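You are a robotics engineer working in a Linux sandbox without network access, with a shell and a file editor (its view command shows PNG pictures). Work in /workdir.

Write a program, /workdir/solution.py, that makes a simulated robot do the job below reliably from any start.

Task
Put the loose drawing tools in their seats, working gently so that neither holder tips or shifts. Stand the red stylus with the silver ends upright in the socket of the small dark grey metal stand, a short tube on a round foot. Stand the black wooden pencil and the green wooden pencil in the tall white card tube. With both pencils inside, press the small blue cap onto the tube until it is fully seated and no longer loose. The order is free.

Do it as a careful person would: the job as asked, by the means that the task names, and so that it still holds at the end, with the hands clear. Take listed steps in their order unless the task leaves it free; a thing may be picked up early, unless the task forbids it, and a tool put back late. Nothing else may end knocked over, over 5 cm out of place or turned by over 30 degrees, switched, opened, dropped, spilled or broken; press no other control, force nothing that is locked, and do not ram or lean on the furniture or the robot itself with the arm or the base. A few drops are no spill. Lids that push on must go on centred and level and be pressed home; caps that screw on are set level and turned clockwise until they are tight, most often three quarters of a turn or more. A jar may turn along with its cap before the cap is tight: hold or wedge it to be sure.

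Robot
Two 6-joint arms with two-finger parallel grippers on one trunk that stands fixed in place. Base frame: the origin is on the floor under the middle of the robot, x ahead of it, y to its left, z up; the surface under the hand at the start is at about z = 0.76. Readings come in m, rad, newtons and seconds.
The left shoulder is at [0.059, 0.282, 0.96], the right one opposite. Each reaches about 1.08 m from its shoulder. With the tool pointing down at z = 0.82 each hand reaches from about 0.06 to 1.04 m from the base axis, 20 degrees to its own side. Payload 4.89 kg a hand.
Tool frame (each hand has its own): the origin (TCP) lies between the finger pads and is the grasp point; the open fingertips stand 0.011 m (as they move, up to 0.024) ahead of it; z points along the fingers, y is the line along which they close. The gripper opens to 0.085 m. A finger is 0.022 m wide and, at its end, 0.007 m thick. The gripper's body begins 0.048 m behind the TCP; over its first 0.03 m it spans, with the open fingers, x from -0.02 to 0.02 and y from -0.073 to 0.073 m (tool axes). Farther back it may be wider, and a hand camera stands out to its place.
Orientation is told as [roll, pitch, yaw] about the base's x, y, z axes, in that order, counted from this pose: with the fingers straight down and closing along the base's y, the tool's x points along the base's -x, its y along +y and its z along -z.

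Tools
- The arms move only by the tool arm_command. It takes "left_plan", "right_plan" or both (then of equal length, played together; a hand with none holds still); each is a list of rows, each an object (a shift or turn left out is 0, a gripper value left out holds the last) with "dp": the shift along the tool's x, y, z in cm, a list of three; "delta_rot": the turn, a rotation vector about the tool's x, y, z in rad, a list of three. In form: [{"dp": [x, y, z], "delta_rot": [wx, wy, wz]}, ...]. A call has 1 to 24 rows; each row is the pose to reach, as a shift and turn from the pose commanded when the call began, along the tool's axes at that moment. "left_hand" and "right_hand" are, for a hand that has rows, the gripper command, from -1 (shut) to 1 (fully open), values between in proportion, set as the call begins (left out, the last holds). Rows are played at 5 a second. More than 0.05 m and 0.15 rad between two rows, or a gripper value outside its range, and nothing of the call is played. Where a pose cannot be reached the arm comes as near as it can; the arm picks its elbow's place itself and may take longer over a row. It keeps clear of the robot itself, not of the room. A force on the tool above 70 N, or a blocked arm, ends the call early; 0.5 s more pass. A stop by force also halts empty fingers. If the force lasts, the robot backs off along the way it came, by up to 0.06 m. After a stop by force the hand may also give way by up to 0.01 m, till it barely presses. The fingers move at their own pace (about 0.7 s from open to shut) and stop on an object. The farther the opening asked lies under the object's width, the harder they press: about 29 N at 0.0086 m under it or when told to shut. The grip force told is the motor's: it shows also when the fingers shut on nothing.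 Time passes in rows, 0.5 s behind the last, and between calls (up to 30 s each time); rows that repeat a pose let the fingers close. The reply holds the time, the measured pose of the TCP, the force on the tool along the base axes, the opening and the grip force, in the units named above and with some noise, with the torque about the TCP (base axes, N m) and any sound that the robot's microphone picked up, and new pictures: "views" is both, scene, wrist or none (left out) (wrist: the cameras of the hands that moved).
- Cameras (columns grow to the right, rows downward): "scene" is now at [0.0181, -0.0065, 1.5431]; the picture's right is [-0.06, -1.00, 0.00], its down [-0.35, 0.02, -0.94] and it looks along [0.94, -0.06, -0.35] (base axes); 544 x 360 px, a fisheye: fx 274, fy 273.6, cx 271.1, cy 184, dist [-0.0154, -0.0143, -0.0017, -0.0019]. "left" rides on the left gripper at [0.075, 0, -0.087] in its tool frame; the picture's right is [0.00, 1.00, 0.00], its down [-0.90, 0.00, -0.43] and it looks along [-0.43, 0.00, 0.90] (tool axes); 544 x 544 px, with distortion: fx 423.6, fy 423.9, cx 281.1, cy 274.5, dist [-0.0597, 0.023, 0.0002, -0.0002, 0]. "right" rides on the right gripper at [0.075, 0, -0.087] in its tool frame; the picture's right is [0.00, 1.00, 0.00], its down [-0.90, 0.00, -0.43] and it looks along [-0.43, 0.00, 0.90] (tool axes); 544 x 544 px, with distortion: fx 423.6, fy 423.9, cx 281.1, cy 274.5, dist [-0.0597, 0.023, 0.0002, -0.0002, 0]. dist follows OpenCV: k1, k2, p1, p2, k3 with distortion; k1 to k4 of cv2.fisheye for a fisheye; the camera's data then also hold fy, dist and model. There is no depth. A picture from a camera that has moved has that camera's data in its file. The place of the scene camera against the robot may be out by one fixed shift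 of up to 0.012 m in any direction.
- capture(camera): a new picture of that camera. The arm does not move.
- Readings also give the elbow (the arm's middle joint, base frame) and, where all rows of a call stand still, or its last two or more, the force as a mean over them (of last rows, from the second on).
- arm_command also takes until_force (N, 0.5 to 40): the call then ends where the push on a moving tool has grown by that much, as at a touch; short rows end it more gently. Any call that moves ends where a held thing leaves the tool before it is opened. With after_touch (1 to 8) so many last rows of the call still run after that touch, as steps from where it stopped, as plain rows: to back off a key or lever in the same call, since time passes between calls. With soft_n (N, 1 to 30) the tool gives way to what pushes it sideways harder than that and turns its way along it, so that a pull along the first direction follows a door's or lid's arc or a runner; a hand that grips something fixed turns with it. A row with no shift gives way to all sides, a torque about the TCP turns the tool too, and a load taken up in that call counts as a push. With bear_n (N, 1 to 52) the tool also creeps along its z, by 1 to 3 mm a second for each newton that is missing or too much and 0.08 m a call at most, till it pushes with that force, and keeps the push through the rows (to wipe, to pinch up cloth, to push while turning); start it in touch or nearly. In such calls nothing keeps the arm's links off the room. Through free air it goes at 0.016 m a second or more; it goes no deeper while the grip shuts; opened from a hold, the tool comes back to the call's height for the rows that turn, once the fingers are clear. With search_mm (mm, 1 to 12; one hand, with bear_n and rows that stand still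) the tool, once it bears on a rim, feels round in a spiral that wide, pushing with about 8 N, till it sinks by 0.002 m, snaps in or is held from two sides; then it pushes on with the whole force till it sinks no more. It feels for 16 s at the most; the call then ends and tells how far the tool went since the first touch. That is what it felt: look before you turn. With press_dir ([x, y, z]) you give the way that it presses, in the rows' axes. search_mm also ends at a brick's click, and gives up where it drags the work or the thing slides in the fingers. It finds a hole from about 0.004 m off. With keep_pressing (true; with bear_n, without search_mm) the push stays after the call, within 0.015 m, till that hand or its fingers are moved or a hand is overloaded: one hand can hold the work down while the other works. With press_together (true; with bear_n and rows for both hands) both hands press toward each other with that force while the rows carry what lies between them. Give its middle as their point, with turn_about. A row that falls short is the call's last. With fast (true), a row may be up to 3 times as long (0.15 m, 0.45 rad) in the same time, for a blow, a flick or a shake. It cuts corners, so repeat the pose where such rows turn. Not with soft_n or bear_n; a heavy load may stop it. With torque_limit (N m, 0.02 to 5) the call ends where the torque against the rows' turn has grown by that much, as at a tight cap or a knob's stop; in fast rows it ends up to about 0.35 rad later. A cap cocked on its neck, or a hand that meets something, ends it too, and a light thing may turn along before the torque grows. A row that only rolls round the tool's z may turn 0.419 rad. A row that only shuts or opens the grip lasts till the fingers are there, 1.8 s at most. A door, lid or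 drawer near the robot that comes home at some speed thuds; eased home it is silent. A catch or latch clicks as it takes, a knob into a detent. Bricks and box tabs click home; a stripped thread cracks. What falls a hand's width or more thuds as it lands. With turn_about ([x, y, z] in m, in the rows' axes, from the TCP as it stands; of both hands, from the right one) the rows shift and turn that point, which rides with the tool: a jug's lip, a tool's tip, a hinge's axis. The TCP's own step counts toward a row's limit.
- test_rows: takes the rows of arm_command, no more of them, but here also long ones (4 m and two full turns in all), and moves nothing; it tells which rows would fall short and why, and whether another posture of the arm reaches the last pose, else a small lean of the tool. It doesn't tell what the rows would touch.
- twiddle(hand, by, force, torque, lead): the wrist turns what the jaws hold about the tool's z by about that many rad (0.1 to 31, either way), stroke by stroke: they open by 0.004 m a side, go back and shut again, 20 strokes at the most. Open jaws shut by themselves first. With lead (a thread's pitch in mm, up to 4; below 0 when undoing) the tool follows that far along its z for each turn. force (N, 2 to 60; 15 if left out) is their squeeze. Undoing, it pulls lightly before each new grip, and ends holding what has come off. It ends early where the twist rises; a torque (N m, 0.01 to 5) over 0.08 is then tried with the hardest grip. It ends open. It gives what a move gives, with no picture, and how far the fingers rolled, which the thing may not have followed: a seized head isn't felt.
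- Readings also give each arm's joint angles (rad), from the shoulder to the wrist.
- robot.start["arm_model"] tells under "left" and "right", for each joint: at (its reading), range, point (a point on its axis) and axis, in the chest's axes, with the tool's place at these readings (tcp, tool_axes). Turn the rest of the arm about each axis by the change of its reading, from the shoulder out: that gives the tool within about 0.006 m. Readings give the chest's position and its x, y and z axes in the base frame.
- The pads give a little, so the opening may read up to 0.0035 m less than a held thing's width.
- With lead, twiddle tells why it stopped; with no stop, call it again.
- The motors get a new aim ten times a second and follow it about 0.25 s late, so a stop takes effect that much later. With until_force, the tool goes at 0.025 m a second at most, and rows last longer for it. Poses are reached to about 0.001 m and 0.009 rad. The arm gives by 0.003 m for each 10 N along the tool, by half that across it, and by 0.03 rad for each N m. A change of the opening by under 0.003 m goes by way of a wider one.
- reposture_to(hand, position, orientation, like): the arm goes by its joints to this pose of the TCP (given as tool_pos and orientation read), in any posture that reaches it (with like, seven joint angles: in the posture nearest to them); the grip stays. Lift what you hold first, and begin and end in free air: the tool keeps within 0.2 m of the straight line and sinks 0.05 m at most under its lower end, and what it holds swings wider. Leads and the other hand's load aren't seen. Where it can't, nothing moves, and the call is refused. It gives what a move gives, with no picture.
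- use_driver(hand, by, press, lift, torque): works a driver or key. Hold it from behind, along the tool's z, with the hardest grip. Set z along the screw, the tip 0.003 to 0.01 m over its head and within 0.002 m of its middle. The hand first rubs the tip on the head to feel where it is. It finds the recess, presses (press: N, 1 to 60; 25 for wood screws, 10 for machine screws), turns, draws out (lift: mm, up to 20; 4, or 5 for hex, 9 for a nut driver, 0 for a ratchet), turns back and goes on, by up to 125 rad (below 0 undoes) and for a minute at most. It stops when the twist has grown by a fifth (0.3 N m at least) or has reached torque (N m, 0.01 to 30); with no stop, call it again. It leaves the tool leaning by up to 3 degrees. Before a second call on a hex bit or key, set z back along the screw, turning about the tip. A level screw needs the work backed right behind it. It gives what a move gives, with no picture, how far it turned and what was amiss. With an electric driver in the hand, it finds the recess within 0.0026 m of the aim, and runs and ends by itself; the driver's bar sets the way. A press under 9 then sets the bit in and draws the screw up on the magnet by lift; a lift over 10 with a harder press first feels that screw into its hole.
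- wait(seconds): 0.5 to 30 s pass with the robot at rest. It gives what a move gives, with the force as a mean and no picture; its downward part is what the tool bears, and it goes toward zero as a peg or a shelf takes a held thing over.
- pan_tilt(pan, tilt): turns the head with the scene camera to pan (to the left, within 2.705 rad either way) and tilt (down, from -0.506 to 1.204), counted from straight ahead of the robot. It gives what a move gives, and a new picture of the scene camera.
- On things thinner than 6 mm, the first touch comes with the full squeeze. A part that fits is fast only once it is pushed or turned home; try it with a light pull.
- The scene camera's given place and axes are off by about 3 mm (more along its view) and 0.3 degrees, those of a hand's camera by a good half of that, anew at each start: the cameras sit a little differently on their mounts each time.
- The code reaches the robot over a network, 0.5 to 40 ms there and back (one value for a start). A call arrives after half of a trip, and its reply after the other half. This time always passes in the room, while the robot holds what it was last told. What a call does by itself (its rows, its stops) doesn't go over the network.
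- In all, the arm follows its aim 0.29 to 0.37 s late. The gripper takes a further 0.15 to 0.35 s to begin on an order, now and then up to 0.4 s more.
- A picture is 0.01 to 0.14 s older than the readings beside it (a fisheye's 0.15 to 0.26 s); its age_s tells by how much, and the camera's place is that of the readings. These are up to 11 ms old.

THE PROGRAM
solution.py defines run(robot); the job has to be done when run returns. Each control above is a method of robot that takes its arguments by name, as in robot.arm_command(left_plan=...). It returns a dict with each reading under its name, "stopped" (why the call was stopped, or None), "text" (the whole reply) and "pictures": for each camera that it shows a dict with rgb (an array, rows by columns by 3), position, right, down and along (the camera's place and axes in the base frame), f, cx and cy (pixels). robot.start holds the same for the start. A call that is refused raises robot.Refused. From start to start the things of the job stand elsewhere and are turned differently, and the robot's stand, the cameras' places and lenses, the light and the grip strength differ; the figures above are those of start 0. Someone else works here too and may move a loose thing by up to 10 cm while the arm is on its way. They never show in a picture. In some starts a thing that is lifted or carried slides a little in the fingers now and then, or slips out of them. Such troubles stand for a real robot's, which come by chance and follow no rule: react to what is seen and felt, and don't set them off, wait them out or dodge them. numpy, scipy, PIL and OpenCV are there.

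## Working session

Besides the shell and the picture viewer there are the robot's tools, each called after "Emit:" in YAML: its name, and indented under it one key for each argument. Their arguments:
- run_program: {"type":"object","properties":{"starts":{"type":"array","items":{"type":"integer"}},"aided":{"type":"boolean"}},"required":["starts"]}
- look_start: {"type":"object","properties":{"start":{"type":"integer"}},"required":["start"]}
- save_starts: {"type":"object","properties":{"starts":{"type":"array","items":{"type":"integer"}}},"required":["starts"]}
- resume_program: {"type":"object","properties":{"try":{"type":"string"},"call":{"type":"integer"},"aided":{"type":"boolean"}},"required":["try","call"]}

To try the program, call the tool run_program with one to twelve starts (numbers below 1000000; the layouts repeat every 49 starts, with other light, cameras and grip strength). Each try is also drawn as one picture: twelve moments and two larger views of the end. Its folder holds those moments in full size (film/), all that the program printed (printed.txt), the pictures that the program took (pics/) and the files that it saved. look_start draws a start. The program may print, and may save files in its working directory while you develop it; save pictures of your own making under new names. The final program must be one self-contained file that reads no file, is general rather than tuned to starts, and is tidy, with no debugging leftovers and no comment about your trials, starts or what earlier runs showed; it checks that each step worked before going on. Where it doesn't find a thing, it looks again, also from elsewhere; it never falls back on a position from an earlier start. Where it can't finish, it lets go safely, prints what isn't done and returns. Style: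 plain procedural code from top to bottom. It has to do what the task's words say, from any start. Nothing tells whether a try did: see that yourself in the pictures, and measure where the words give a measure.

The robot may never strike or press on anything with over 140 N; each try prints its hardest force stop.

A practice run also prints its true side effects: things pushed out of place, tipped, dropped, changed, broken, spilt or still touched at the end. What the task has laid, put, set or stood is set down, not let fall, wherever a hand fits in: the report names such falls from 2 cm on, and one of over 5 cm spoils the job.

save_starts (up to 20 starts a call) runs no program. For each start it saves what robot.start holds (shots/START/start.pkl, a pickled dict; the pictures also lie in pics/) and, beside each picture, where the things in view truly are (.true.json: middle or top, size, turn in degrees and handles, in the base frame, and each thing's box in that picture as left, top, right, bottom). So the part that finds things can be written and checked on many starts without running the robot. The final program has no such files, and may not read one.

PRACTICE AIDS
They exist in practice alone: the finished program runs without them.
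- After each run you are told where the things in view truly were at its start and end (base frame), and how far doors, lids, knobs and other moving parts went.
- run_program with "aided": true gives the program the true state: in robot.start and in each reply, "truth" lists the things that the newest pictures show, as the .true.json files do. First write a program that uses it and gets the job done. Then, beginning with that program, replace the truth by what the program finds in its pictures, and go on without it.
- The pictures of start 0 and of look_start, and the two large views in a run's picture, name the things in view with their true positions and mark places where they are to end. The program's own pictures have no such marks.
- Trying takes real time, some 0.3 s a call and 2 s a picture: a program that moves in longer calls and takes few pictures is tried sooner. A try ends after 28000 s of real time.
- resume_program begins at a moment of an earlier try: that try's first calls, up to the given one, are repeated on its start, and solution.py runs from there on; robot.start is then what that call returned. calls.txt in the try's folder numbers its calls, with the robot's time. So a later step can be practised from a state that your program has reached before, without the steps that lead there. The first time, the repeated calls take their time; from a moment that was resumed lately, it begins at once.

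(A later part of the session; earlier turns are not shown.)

```bash
cd /workdir/dev && cat p3_camera.py p4_find.py
```

```text
# ---------------------------------------------------------------- pictures

def make_view(picture, hand, opening, mount, wood):
    """A hand camera's picture, straightened, as log colours less that of the wood, with the
    fingers blanked out. The camera's pose is corrected by the error of its mount."""
    lens = np.array([[picture["f"], 0, picture["cx"]], [0, picture["fy"], picture["cy"]], [0, 0, 1]])
    rgb = np.asarray(picture["rgb"], np.float32)
    warp = cv2.initUndistortRectifyMap(lens, np.array(picture["dist"], float), None, lens, rgb.shape[1::-1],
                                       cv2.CV_32FC1)
    rgb = cv2.remap(rgb, *warp, cv2.INTER_CUBIC, borderMode=cv2.BORDER_REPLICATE)
    axes = Rotation.from_matrix(np.array([picture["right"], picture["down"], picture["along"]]).T).as_matrix()
    place = np.array(picture["position"], float)
    view = SimpleNamespace(hand=hand, given=(place, axes), focus=np.diag(lens)[:2], centre=lens[:2, 2],
                           colours=(np.log(np.maximum(rgb, 0) + 8) - wood).astype(np.float32))
    remount(view, mount)
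    reach = finger_reach(opening)
    for side in (1, -1):
        finger = [(x, side * (opening / 2 + y), z) for x in (-0.013, 0.013) for y, z in
                  ((0, reach + 0.002), (0.011, reach + 0.002), (0.024, reach - 0.036), (0.05, -0.06), (0, -0.06))]
        blank(view, place + (np.array(finger) - CAMERA_PLACE) @ CAMERA_AXES @ axes.T)
    return view


def remount(view, mount):
    """Correct a camera's pose: by a shift and a turn in its own axes and a shift of its whole arm."""
    place, axes = view.given
    view.place, view.axes = place + axes @ mount[:3] + mount[6:], axes @ turn(mount[3:6])


def pixels(view, points):
    """The column and row at which points show."""
    local = (points - view.place) @ view.axes
    return local[..., :2] / np.maximum(local[..., 2:], 1e-3) * view.focus + view.centre


def blank(view, corners):
    """Take what a convex body hides out of a view."""
    outline = cv2.convexHull(np.clip(pixels(view, corners), -5000, 5000).astype(np.int32))
    view.colours[cv2.fillConvexPoly(np.zeros(view.colours.shape[:2], np.uint8), outline, 1) > 0] = np.nan


def sample(view, points):
    """The colours at a grid of points; nan where the view doesn't show them."""
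    return cv2.remap(view.colours, pixels(view, points).astype(np.float32), None, cv2.INTER_LINEAR,
                     borderMode=cv2.BORDER_CONSTANT, borderValue=(np.nan,) * 4)


def level_grid(area, height, step):
    """Points of a level grid between an area's two corners, indexed by x and y."""
    x, y = np.meshgrid(*(np.arange(low, high, step) for low, high in zip(*area)), indexing="ij")
    return np.stack([x, y, np.full_like(x, height)], -1)


def blurred(image, sigma):
    """A Gaussian blur that passes over nan."""
    known = np.isfinite(image)
    total = cv2.GaussianBlur(np.where(known, image, 0).astype(np.float32), (0, 0), sigma)
    return total / np.maximum(cv2.GaussianBlur(known.astype(np.float32), (0, 0), sigma), 1e-6)


def wood_colour(view):
    colours = sample(view, level_grid(OPEN_DESK, TABLE, 0.005)).reshape(-1, 3)
    return np.nanmedian(colours, 0)


def calibrate(views):
    """The correction (see remount) for each hand's camera with which the wood grain of all these
    views falls together on the table."""
    mounts, slot = np.zeros((2, 9)), {"left": slice(0, 9), "right": slice(9, 18)}
    prior = 100 / np.tile(np.repeat([0.002, 0.004, 0.002], 3), 2) ** 2
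    for step, sigma in [(0.003, 1.5)] * 4 + [(0.002, 1.0)] * 2 + [(0.0015, 0.8)] * 2:
        grid = level_grid(OPEN_DESK, TABLE, step)
        grains = [grain_of(view, grid, step, sigma) for view in views]
        normal, wanted = np.diag(prior), -prior * mounts.ravel()
        for one, two in combinations(grains, 2):
            both = one.wood & two.wood
            misfit, slopes = one.grain[both] - two.grain[both], np.zeros((both.sum(), 18))
            slopes[:, slot[one.hand]] += one.slopes[both]
            slopes[:, slot[two.hand]] -= two.slopes[both]
            weighted = slopes.T / (1 + (misfit / 0.7) ** 2)
            normal, wanted = normal + weighted @ slopes, wanted + weighted @ misfit
        mounts += np.linalg.solve(normal, wanted).reshape(2, 9)
        for view in views:
            remount(view, mounts.ravel()[slot[view.hand]])
    return dict(zip(SIDE, mounts))


def grain_of(view, grid, step, sigma):
    """Where a view shows wood on a grid, the grain there, and how a correction would move it."""
    colours = sample(view, grid)
    grain = blurred(colours[..., 1], sigma) - blurred(colours[..., 1], 4 * sigma)
    wood = np.isfinite(colours[..., 1]) & (blurred(colours[..., 0] - colours[..., 2], 1.0) > -0.6)
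    wood = cv2.erode(wood.astype(np.uint8), np.ones((round(0.012 / step),) * 2)) > 0
    grain /= grain[wood].std()
    (gx, gy), ray = np.gradient(grain, step), np.float32(grid - view.place)
    pull = np.stack([gx, gy, -(gx * ray[..., 0] + gy * ray[..., 1]) / ray[..., 2]], -1)
    axes = np.float32(view.axes)
    return SimpleNamespace(hand=view.hand, wood=wood, grain=grain,
                           slopes=np.concatenate([pull @ axes, np.cross(ray, pull) @ axes, pull], -1))


def mosaic(views):
    """One view of the whole desk as from far above: the median of these views."""
    step, distance = 0.001, 20.0
    grid = level_grid(DESK, TABLE + 0.004, step)
    layers = np.sort([sample(view, grid) - wood_colour(view) for view in views], axis=0)
    count = np.isfinite(layers).sum(0, keepdims=True)
    colours = sum(np.take_along_axis(layers, index, 0)[0] for index in ((count - 1) // 2, count // 2)) / 2
    middle = np.array(grid.shape[:2]) // 2
    return SimpleNamespace(place=grid[tuple(middle)] + distance * UP, axes=np.array([[0, 1, 0], [1, 0, 0], [0, 0, -1]]),
                           focus=np.full(2, distance / step), centre=middle[::-1], colours=colours)


# ---------------------------------------------------------------- finding things

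def paint(colours, name):
    weights, floor = PAINTS[name]
    return np.maximum(colours @ np.float32(weights), floor)


def match(view, probes, points, axes, gap):
    """How well a view shows a thing in each of these poses, up to 1. A probe compares the colours a
    gap inside and outside an edge, on the thing's left and right, and the weaker side counts."""
    rays = view.place - points
    across = np.cross(axes, rays + 1e-6)
    across /= np.linalg.norm(across, axis=1, keepdims=True)
    frames = np.stack([across, np.cross(across, axes), -axes], 1)
    gap = max(gap, 0.7 * np.linalg.norm(rays, axis=1).mean() / view.focus[0])
    score = 0
    for name, weight, edge, outward in probes:
        local = np.array([edge - gap * outward, edge + gap * outward])[:, None] * [[[1, 1, 1]], [[-1, 1, 1]]]
        colours = sample(view, points[:, None] + local.reshape(-1, 3) @ frames).reshape(len(points), 2, 2, -1, 3)
        if name == "any":
            contrast = 2 * np.linalg.norm(colours[:, 0] - colours[:, 1], axis=-1)
        elif name == "sharp":
            contrast = np.linalg.norm(np.diff(np.exp(colours), axis=1)[:, 0] * np.float32([2, 1.1, 0.45]), axis=-1)
        else:
            contrast = paint(colours[:, 0], name) - paint(colours[:, 1], name)
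        score = score + weight * np.nan_to_num(np.tanh(1.5 * contrast).min(1)).mean(1)
    return score


def support(views, probes, points, axes, gap):
    """How well several views bear out each of these poses; only the three best views count."""
    return np.sort([match(view, probes, points, axes, gap) for view in views], axis=0)[-3:].mean(0)


def best_of(views, probes, kind, points, axes, gap):
    scores = support(views, probes, points, axes, gap)
    best = scores.argmax()
    return make_thing(kind, points[best], axes[best], scores[best])


def search(views, probes, thing, moves, counts, gap, pivot=0.0):
    """The best pose on a grid round a thing's pose. A move is a step of its point and of its
    axis, which turns about a pivot that far behind the point; counts are the steps each way."""
    steps = np.stack(np.meshgrid(*(np.arange(-count, count + 1) for count in counts)), -1).reshape(-1, len(moves))
    changes = steps[np.argsort(np.abs(steps).sum(1))] @ np.reshape(moves, (-1, 6))
    axes = thing.axis + changes[:, 3:]
    axes /= np.linalg.norm(axes, axis=1, keepdims=True)
    return best_of(views, probes, thing.kind, thing.point + changes[:, :3] + pivot * (axes - thing.axis), axes, gap)


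def polish(views, probes, thing, shifts, leans, step, pivot=0.0):
    """Refine a pose by ever smaller steps: shifts along some directions, leans toward others."""
    lever = max(thing.kind.length / 2, thing.kind.radius)
    moves = np.array([(*shift, 0, 0, 0) for shift in shifts] + [(0, 0, 0, *lean / lever) for lean in leans])
    while step > 0.00008:
        thing = search(views, probes, thing, step * moves, [1] * len(moves), 1.3 * step, pivot)
        step *= 0.72
    return thing


def find_rod(view, kind, area):
    """The likeliest place of a rod that lies on the table within an area."""
    step, angles = 0.002, np.radians(np.arange(0, 180, 3))
    grid = level_grid(area, TABLE + kind.radius, step)
    key = np.nan_to_num(paint(sample(view, grid), kind.marks[0][0]))
    ridges = np.minimum(cv2.morphologyEx(key, cv2.MORPH_TOPHAT, np.ones((7, 7))), 1)
    start, end = kind.body
    x, y = step * np.mgrid[-40:41, -40:41]
    lines = [cv2.filter2D(ridges, -1, np.float32((np.abs(y * np.cos(a) - x * np.sin(a)) < step)
                                                 & (np.hypot(x, y) < (end - start) / 2))) for a in angles]
    angle, row, column = np.unravel_index(np.argpartition(lines, -3000, axis=None)[-3000:], np.shape(lines))
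    axes = np.array([heading(a + half) for half in (0, np.pi) for a in angles[angle]])
    middles = np.tile(grid[row, column], (2, 1))
    rod = best_of([view], kind.marks, kind, middles + (start + end) / 2 * axes, axes, 0.003)
    aside = np.cross(UP, rod.axis)
    rod = polish([view], kind.marks, rod, [rod.axis, aside], [aside], step, kind.length / 2)
    return best_of([view], kind.marks, kind, rod.point[None], rod.axis[None], 0.0025)


def find_round(views, kind, area):
    """The likeliest place of a round thing that stands on the table within an area: the best few by
    their marks are placed by their edges, and both count for the score."""
    step, found = 0.006, []
    points = level_grid(area, TABLE + kind.length, step).reshape(-1, 3)
    scores = support(views, kind.marks, points, np.tile(UP, (len(points), 1)), step)
    for _ in range(4):
        thing = make_thing(kind, points[scores.argmax()], UP)
        scores[np.linalg.norm(points - thing.point, axis=1) < 0.03] = -np.inf
        thing = search(views, kind.marks + kind.edges, thing, np.eye(6)[:2] * 0.001, [14, 14], 0.001)
        thing = polish(views, kind.edges, thing, np.eye(3)[:2], [], 0.0007)
        thing.score = (thing.score + support(views, kind.marks, thing.point[None], UP[None], 0.003)[0]) / 2
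        found.append(thing)
    return max(found, key=lambda thing: thing.score)


def find(views, kind, area, least=0.45):
    """Where a thing is on the table within an area, or None if the views don't show it there."""
    thing = find_rod(views[0], kind, area) if kind.shape == "rod" else find_round(views, kind, area)
    return thing if thing.score > least else None


def around(point, reach):
    return point[:2] - reach, point[:2] + reach


def fit_mouth(view, holder):
    """A holder's place as told by its mouth alone."""
    probes = holder.kind.edges[:2]
    holder = search([view], probes, holder, np.eye(6)[:2] * 0.001, [15, 15], 0.001)
    return polish([view], probes, holder, np.eye(3)[:2], [], 0.0007)


def find_erasers(view, tube):
    """Where the pink ends of pencils show inside the tube, as offsets from its axis."""
    step, height = 0.0005, tube.point[2] - TUBE.depth + BLACK_PENCIL.length
    grid = level_grid(around(tube.point, 0.02), height, step)
    offsets = (grid - tube.point) * [1, 1, 0]
    pink = (paint(sample(view, grid), "pink") > 0.5) & (np.linalg.norm(offsets, axis=-1) < 0.0165)
    share, found = cv2.GaussianBlur(np.float32(pink), (0, 0), 0.0015 / step), []
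    while share.max() > 0.6:
        found.append(offsets[np.unravel_index(share.argmax(), share.shape)])
        share[np.linalg.norm(offsets - found[-1], axis=-1) < 0.005] = 0
    return found


def fit_held_rod(own, other, pose, load):
    """A held rod's pose from its own hand's view, which shows how it lies across the pads, and from a
    view from the side, which shows how it has slid and turned between them."""
    rod, edges, across = carried(pose, load), load.kind.edges, pose[1][:, 1]
    pivot, still = (load.point - [0, 0, 0.02]) @ load.axis, np.zeros(3)
    for _ in range(2):
        within = np.cross(across, rod.axis)
        rod = search([own], edges, rod, [(0.0003 * across, still), (still, 0.004 * across)], [5, 35], 0.0005, pivot)
        rod = search([other], edges, rod, [(0.001 * within, still), (still, 0.008 * within)], [6, 90], 0.001, pivot)
        rod = search([other], edges, rod, [(0.0007 * rod.axis, still)], [40], 0.0015)
    return polish([own, other], edges, rod, [across, within, rod.axis], [across, within], 0.0006, pivot)


def fit_held_cap(own, other, pose, load):
    """The held cap's pose from its own hand's view and a view from the side."""
    cap, across, still = carried(pose, load), pose[1][:, 1], np.zeros(3)
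    within = np.cross(across, cap.axis)
    moves = [(0.0008 * within, still), (0.0008 * cap.axis, still), (0.0008 * across, still), (still, 0.05 * within)]
    cap = search([own, other], CAP.edges, cap, moves, [8, 6, 3, 9], 0.0007)
    return polish([own, other], CAP.edges, cap, np.eye(3), [within, across], 0.0005)
```

```bash
cd /workdir/dev && cat p2_motion.py p5_look.py
```

```text
# ---------------------------------------------------------------- keeping clear

def hand_balls(opening, load):
    """Balls (x, y, z, radius) in the tool frame that cover the hand: first twelve for its load, if
    there is one, then twelve for the finger pads."""
    half, reach = opening / 2, finger_reach(opening)
    balls = [] if load is None else [(*point, load.kind.radius) for point in points_along(load, 12)]
    balls += [(x, side * (half + 0.004), reach - back, 0.007)
              for side in (1, -1) for x in (0.006, -0.006) for back in (0.006, 0.018, 0.03)]
    for side in (1, -1):
        balls += [(0, side * (half + 0.013), reach - 0.046, 0.018),
                  (0, side * (0.03 + half / 2), reach - 0.064, 0.019),
                  (0, side * (0.046 + half / 5), -0.06, 0.02), (0, side * 0.022, -0.078, 0.026)]
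    balls += [(0.082, 0, -0.1, 0.024), (0.052, 0, -0.116, 0.012), (-0.044, 0, -0.094, 0.024),
              (-0.044, 0, -0.11, 0.022)]
    balls += [(0, 0, z, 0.045) for z in (-0.12, -0.15, -0.18, -0.21, -0.24, -0.265)]
    return np.array(balls)


def arm_balls(hand, q, opening, load=None):
    """Centres (one row per posture) and radii of balls that cover a whole arm, hand first."""
    arm, balls = arm_frames(hand, q), hand_balls(opening, load)
    centres, radii = [arm.tcp[:, None] + np.einsum("nij,kj->nki", arm.axes, balls[:, :3])], [balls[:, 3]]
    aside = WRIST_OFFSET * arm.inward
    for start, end, radius, count in ((arm.knuckle, arm.wrist + aside - 0.02 * arm.link, 0.045, 4),
                                      (arm.wrist + aside, arm.wrist - 0.02 * arm.inward, 0.048, 5),
                                      (arm.wrist, arm.elbow, 0.052, 10), (arm.elbow, arm.elbow + aside, 0.07, 3),
                                      (arm.elbow + aside, arm_base(hand) + aside, 0.063, 8)):
        centres.append(start[:, None] + np.linspace(0, 1, count)[:, None] * (end - start)[:, None])
        radii.append(np.full(count, radius))
    return np.concatenate(centres, 1), np.concatenate(radii)


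def distance_to(thing, points):
    """How far points are from a thing and from what is under it."""
    if thing.kind.shape == "rod":
        posts = np.array([(x, y, 0.006, z + 0.005) for x, y, z in points_along(thing, 14)])
    else:
        posts = np.array([(*thing.point[:2], radius, thing.point[2] - depth) for radius, depth in thing.kind.outline])
    x, y, z = np.moveaxis(points[..., None], -2, 0)
    across = np.maximum(np.hypot(x - posts[:, 0], y - posts[:, 1]) - posts[:, 2], 0)
    return np.hypot(across, np.maximum(z - posts[:, 3], 0)).min(-1)


def distance_to_clutter(cell, points):
    """How far points are from the desk's other things, which count as all of one height."""
    index = np.clip(np.round((points[..., :2] - DESK[0]) / 0.001).astype(int), 0, np.array(cell.room.shape) - 1)
    across = cell.room[index[..., 0], index[..., 1]] + np.maximum(DESK[0][0] - points[..., 0], 0)
    return np.hypot(across, np.maximum(points[..., 2] - TABLE - cell.clutter_height, 0))


def clearance(cell, hand, q, opening, load=None, meets=()):
    """For each of these postures, the smallest gap between an arm and its surroundings. Where the
    pads and their load are to meet named things, their gaps to those and to the desk don't count."""
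    centres, radii = arm_balls(hand, q, opening, load)
    working = 0 if not meets else 12 if load is None else 24
    gaps = np.minimum(distance_to_clutter(cell, centres), centres[..., 2] - TABLE)
    gaps[:, :working] = np.inf
    for name, thing in cell.things.items():
        first = working if name in meets else 0
        gaps[:, first:] = np.minimum(gaps[:, first:], distance_to(thing, centres[:, first:]))
    return (np.minimum(gaps, CEILING - centres[..., 2]) - radii).min(1)


def arm_gap(cell, hand, q, opening, load=None):
    """For each of these postures, the smallest gap between an arm and the other arm as it stands."""
    other = OTHER[hand]
    centres, radii = arm_balls(hand, q, opening, load)
    (fixed,), fixed_radii = arm_balls(other, joints_of(cell, other), opening_of(cell, other), cell.load[other])
    squares = (centres ** 2).sum(-1)[..., None] + (fixed ** 2).sum(-1) - 2 * centres @ fixed.T
    return (np.sqrt(np.maximum(squares, 0)) - radii[:, None] - fixed_radii).min((1, 2))


def detours(hand, q):
    """Postures by which an arm may leave or reach this one: the same, raised, or drawn in."""
    arm, rise, fold = arm_frames(hand, q), np.array([0, -1, 0, -1, 0, 0]), np.array([0, -1, 1, 0, 0, 0])
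    above = [solve_arm(hand, (arm.tcp[0] + height * UP, arm.axes[0])) for height in (0.12, 0.24)]
    swung = [q + a * rise + b * fold for a, b in ((0, 0), (0.15, 0), (0.3, 0), (0.5, 0), (0.2, 0.3), (0.15, 0.6))]
    return np.clip(swung + [posture for posture in above if posture is not None], JOINT_LOW - 0.03, JOINT_HIGH + 0.03)


def route(cell, hand, goal, opening):
    """The best of a fan of ways through joint space: short, well clear of everything and with any
    load over the desk. None if none of them is clear."""
    start, load = joints_of(cell, hand), cell.load[hand]
    ways = [np.array([start, out, back, goal]) for out, back in product(detours(hand, start), detours(hand, goal))]
    lengths = [np.linalg.norm(np.diff(way, axis=0), axis=1).sum() for way in ways]
    best, best_cost = None, np.inf
    for index in np.argsort(lengths):
        way, length = ways[index], lengths[index]
        if length >= best_cost:
            break
        q = np.vstack([np.linspace(a, b, int(np.abs(b - a).max() / 0.04) + 2) for a, b in zip(way, way[1:])])
        gaps = np.minimum(clearance(cell, hand, q, opening, load), arm_gap(cell, hand, q, opening, load) - 0.02)
        risk = np.maximum(1 - gaps / 0.1, 0) ** 2
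        if load is not None:
            arm = arm_frames(hand, q)
            risk += np.clip((cell.desk_edge + 0.05 - (arm.tcp + arm.axes @ middle_of(load))[:, 0]) / 0.3, 0, 0.3)
        cost = length + 12 * risk[1:] @ np.linalg.norm(np.diff(q, axis=0), axis=1)
        if gaps.min() > min(0.006, gaps[0] - 0.002) and cost < best_cost:
            best, best_cost = q, cost
    return best


# ---------------------------------------------------------------- moving

def play(cell, hand, poses, opening=None, **limits):
    """Command these poses as rows. Returns why the motion was stopped, or None."""
    if opening is not None:
        limits[hand + "_hand"] = 2 * opening / FULL_OPENING - 1
    for first in range(0, len(poses), 24):
        part, (place, axes) = poses[first:first + 24], cell.aim[hand]
        rows = [{"dp": (100 * axes.T @ (p - place)).tolist(),
                 "delta_rot": Rotation.from_matrix(axes.T @ r).as_rotvec().tolist()} for p, r in part]
        cell.reply = cell.robot.arm_command(**{hand + "_plan": rows}, **limits)
        cell.snapped |= "snap" in str(cell.reply.get("heard"))
        now = pose_of(cell, hand)
        if "now the measured one" in str(cell.reply["stopped"]):
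            cell.aim = {each: pose_of(cell, each) for each in SIDE}
            return cell.reply["stopped"]
        if cell.reply["stopped"]:
            way = [cell.aim[hand]] + part
            way = way[:1] + [pose for a, b in zip(way, way[1:]) for pose in straight(a, b, 0.0005, 0.005)]
            cell.aim[hand] = min(way, key=lambda pose: pose_gap(pose, now))
            return cell.reply["stopped"]
        cell.aim[hand] = part[-1]
        if pose_gap(part[-1], now) > 0.025:
            return "the arm fell short"
    return None


def paced(poses, step):
    """Rows picked from a finely spaced way: at most a step apart, and easing out at the end."""
    places, axes = np.array([pose[0] for pose in poses]), np.array([pose[1] for pose in poses])
    turns = Rotation.from_matrix(axes[:-1].transpose(0, 2, 1) @ axes[1:]).as_rotvec()
    effort = np.maximum(np.linalg.norm(np.diff(places, axis=0), axis=1) / step,
                        np.linalg.norm(turns, axis=1) / min(20 * step, 0.13))
    progress = np.concatenate([[0], np.cumsum(effort + 1e-9)])
    tail = [0, 0.03, 0.12, 0.35, 0.8] if step > 0.002 else [0]
    rows = []
    for left in np.concatenate([tail, np.arange(tail[-1] + 0.9, progress[-1])])[::-1]:
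        if left < progress[-1]:
            at = np.interp(progress[-1] - left, progress, np.arange(len(poses)))
            i = min(int(at), len(poses) - 2)
            rows.append((places[i] + (at - i) * (places[i + 1] - places[i]), axes[i] @ turn((at - i) * turns[i])))
    return rows


def glide(cell, hand, goal, step=0.025, **limits):
    """Move the tool in a straight line. Returns why it was stopped, or None."""
    return play(cell, hand, paced([cell.aim[hand]] + straight(cell.aim[hand], goal, 0.02), step), **limits)


def travel(cell, hand, goal, opening=None, may_ask=True):
    """Move the tool to a pose by a clear way; the other arm makes room if it must."""
    posture, width = solve_arm(hand, goal), max(opening or 0, opening_of(cell, hand))
    if posture is None:
        raise Trouble(f"the {hand} arm can't reach where it is to go")
    if may_ask and cell.load[OTHER[hand]] is None:
        way = np.linspace(joints_of(cell, hand), posture, 20)
        if arm_gap(cell, hand, way, width, cell.load[hand]).min() < 0.08:
            park(cell, OTHER[hand])
    way = route(cell, hand, posture, width)
    if way is None:
        raise Trouble(f"there is no clear way for the {hand} arm")
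    arm = arm_frames(hand, way)
    stopped = play(cell, hand, paced([cell.aim[hand]] + list(zip(arm.tcp, arm.axes))[1:], 0.04), opening)
    if stopped:
        raise Trouble(f"the {hand} arm was stopped on its way ({stopped.partition(';')[0]})")
    if pose_gap(goal, pose_of(cell, hand)) > 0.006:
        play(cell, hand, [goal] * 2)
        cell.aim[hand] = pose_of(cell, hand)
        glide(cell, hand, goal)


def park(cell, hand):
    rest = np.array([0.42, 0.7 * SIDE[hand], 1.2]), tool_axes(0.6 * SIDE[hand], 0)
    if pose_gap(cell.aim[hand], rest) > 0.01:
        travel(cell, hand, rest, may_ask=False)


def set_fingers(cell, hand, opening):
    """Move the fingers and wait until they stand still."""
    play(cell, hand, [cell.aim[hand]] * 5, opening)
    for _ in range(3):
        before = opening_of(cell, hand)
        play(cell, hand, [cell.aim[hand]])
        if abs(opening_of(cell, hand) - before) < 0.0008:
            break


def trim(cell, hand, pose, point, tolerance):
    """Nudge the tool until a point that rides on it reads where it would be at this pose."""
    for _ in range(5):
        place, axes = pose_of(cell, hand)
        error = pose[0] + pose[1] @ point - place - axes @ point
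        if np.all(np.abs(error) <= tolerance):
            return
        play(cell, hand, [shifted(cell.aim[hand], np.clip(0.8 * error, -0.004, 0.004))])


def trimmed(cell, hand, before, after):
    """The aim that takes the tool from where it now is, as if that were one pose, to another."""
    place, axes = cell.aim[hand]
    return after[0] + place - before[0], after[1] @ before[1].T @ axes


# ---------------------------------------------------------------- looking

def take_view(cell, hand):
    picture = cell.robot.capture(camera=hand)["pictures"][hand]
    return make_view(picture, hand, opening_of(cell, hand), cell.mounts[hand], cell.wood[hand])


def viewpoints(cell, target, distance, leans, hands, along):
    """Places for a camera, as (hand, pose), the handiest first: at this distance rather than farther
    off, with the earlier leans rather than the later, and looking along a line if one is given."""
    options = []
    for hand, azimuth, (rank, lean), spin, dip, farther in product(hands, circle(18), enumerate(leans), (0, np.pi),
                                                                   (0.1, 0.35), (0, 0.06, 0.12, 0.2)):
        askew = 0 if along is None else abs(np.cross(heading(azimuth), along)[2])
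        pose = camera_pose(target, distance + farther, azimuth, lean, spin, dip if along is None else dip - 0.2)
        q = solve_arm(hand, pose) if askew < 0.9 else None
        if q is not None:
            way = np.linalg.norm(q - joints_of(cell, hand))
            cost = 0.3 * way + 3 * strain(q) + 0.7 * rank + 4 * askew ** 2 + dip + 15 * farther
            options.append((cost, hand, pose, q))
    for _, hand, pose, q in sorted(options, key=lambda option: option[0]):
        if clearance(cell, hand, q, FULL_OPENING)[0] > 0.02:
            if cell.load[OTHER[hand]] is None or arm_gap(cell, hand, q, FULL_OPENING)[0] > 0.06:
                yield hand, pose


def looks(cell, target, distance, leans, hands=tuple(SIDE), along=None):
    """Views of a target from up to three different places, each taken when it is asked for."""
    used = []
    for hand, pose in viewpoints(cell, target, distance, np.radians(leans), hands, along):
        camera = pose[0] + pose[1] @ CAMERA_PLACE
        if all(np.linalg.norm(camera - earlier) > 0.15 * distance for earlier in used):
            used.append(camera)
            travel(cell, hand, pose, FULL_OPENING)
            if opening_of(cell, hand) < FULL_OPENING - 0.003:
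                set_fingers(cell, hand, FULL_OPENING)
            yield take_view(cell, hand)
            if len(used) == 3:
                return


def survey_poses(hand, count):
    """A hand's poses for a survey. Each later one looks from other sides where the arm can."""
    side, swing = SIDE[hand], (0, 30, -30)[count % 3]
    for x, y, distance, azimuth, lean, spin in SURVEY:
        poses = [camera_pose((x, side * y, TABLE), distance, *np.radians([side * angle, lean + more, side * spin]))
                 for angle, more in ((azimuth + swing, abs(swing) / 3), (azimuth, 0))]
        yield poses[solve_arm(hand, poses[0]) is None]


def survey(cell):
    """Look over the whole desk with both hands. The first survey also calibrates the cameras."""
    views = []
    for hand in SIDE:
        park(cell, OTHER[hand])
        if opening_of(cell, hand) < FULL_OPENING - 0.003:
            set_fingers(cell, hand, FULL_OPENING)
        for pose in survey_poses(hand, cell.surveys):
            travel(cell, hand, pose)
            views.append(take_view(cell, hand))
    if cell.surveys == 0:
        cell.wood = {hand: np.median([wood_colour(view) for view in views if view.hand == hand], 0) for hand in SIDE}
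        for view in views:
            view.colours -= cell.wood[view.hand]
        cell.mounts = calibrate(views)
        cell.aim = {hand: shifted(cell.aim[hand], cell.mounts[hand][6:]) for hand in SIDE}
    cell.surveys += 1
    for name in ("tube", "stand"):
        holder = find(views, KINDS[name], DESK, least=0.35)
        if holder is not None:
            note(cell, name, holder)
            for view, (radius, depth) in product(views, holder.kind.outline):
                ring = holder.point + (radius + 0.002) * np.array([heading(angle) for angle in circle(12)])
                blank(view, np.vstack([ring - depth * UP, ring - holder.kind.length * UP]))
    desk = mosaic(views)
    for name in LOOSE:
        if name not in cell.seated:
            note(cell, name, find([desk], KINDS[name], DESK))
    map_desk(cell, desk)


def note(cell, name, thing):
    """Keep where a thing is, or with None that its place isn't known."""
    cell.things.pop(name, None)
    if thing is not None:
        cell.things[name], cell.last_seen[name] = thing, middle_of(thing)


def map_desk(cell, desk):
    """From a mosaic: the desk's near edge, and for each spot the distance to anything else on it."""
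    colours = blurred(desk.colours, 2.5)
    bare = np.uint8(np.isfinite(desk.colours[..., 0]) & (paint(colours, "grey") < 0.45) & (colours[..., 0] > -0.45))
    edge = np.argmax(bare.mean(1) > 0.8)
    bare[:edge + 10] = 1
    for thing in cell.things.values():
        ends = np.round(pixels(desk, points_along(thing, 2))).astype(int).tolist()
        cv2.line(bare, *ends, 1, 110 if thing.kind is TUBE else round(2000 * thing.kind.radius) + 24)
    _, labels, stats, _ = cv2.connectedComponentsWithStats(1 - bare)
    bare[stats[labels, cv2.CC_STAT_AREA] < 350] = 1
    cell.room = 0.001 * cv2.distanceTransform(bare, cv2.DIST_L2, 5)
    cell.desk_edge, cell.clutter_height = DESK[0][0] + 0.001 * edge, CLUTTER_HEIGHT


def seek(cell, name):
    """Make sure that a thing's place is known: look where it was last, then over the whole desk."""
    if name not in cell.things and name in cell.last_seen:
        spot = cell.last_seen[name] * [1, 1, 0] + TABLE * UP
        for view, _ in zip(looks(cell, spot, 0.42, (20, 35, 50)), range(2)):
            note(cell, name, find([view], KINDS[name], around(spot, 0.25), least=0.55))
            if name in cell.things:
                break
    if name not in cell.things:
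        survey(cell)
    if name not in cell.things:
        cell.last_seen.pop(name, None)
        raise Trouble(f"the {name} is nowhere to be seen on the desk")
    return cell.things[name]


def see_holder(cell, name, view):
    """Find a holder in a close view. Returns it, or None if the view doesn't show it."""
    holder = cell.things[name]
    seen = find([view], holder.kind, around(holder.point, 0.13), least=0.3)
    if seen is not None:
        note(cell, name, seen)
    return seen


def pencil_is_in(cell, name):
    """Whether a look into the tube shows one eraser more than those of the other pencils in it."""
    wanted = 1 + sum(other in cell.seated for other in PENCILS if other != name)
    tube = seek(cell, "tube")
    for view in looks(cell, tube.point, 0.17, (0, 6, 12, 18, 24)):
        rim = fit_mouth(view, tube)
        if rim.score > 0.2:
            cell.erasers = find_erasers(view, rim)
            if len(cell.erasers) >= wanted:
                return True
    return False


def cap_is_on(cell, name):
    """Whether a look shows the cap on the tube. If so, its middle is taken for that of the tube."""
    tube = seek(cell, "tube")
    for view in looks(cell, tube.point, 0.17, (6, 14, 22, 30)):
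        cap = search([view], CAP.marks, make_thing(CAP, tube.point + 0.005 * UP, UP), np.eye(6)[:2] * 0.001, [15, 15], 0.002)
        if cap.score > 0.45:
            cap = polish([view], CAP.marks, cap, np.eye(3)[:2], [], 0.0007)
            note(cell, "tube", make_thing(TUBE, cap.point - 0.005 * UP, UP))
            return True
    return False


def stylus_stands(cell, name):
    """Whether a look shows the stylus upright and down in the stand's socket."""
    stand = seek(cell, "stand")
    for view in looks(cell, stand.point + 0.02 * UP, 0.26, (55, 45, 65)):
        stylus = make_thing(STYLUS, stand.point - STAND.depth * UP, -UP)
        aside, still = unit(np.cross(UP, stand.point - view.place)), np.zeros(3)
        moves = [(0.001 * aside, still), (still, 0.012 * aside), (0.001 * UP, still)]
        stylus = search([view], STYLUS.edges, stylus, moves, [4, 14, 14], 0.001)
        if stylus.score > 0.3 and stylus.point[2] < stand.point[2] - STAND.depth + 0.008:
            note(cell, name, stylus)
            return True
    return False
```

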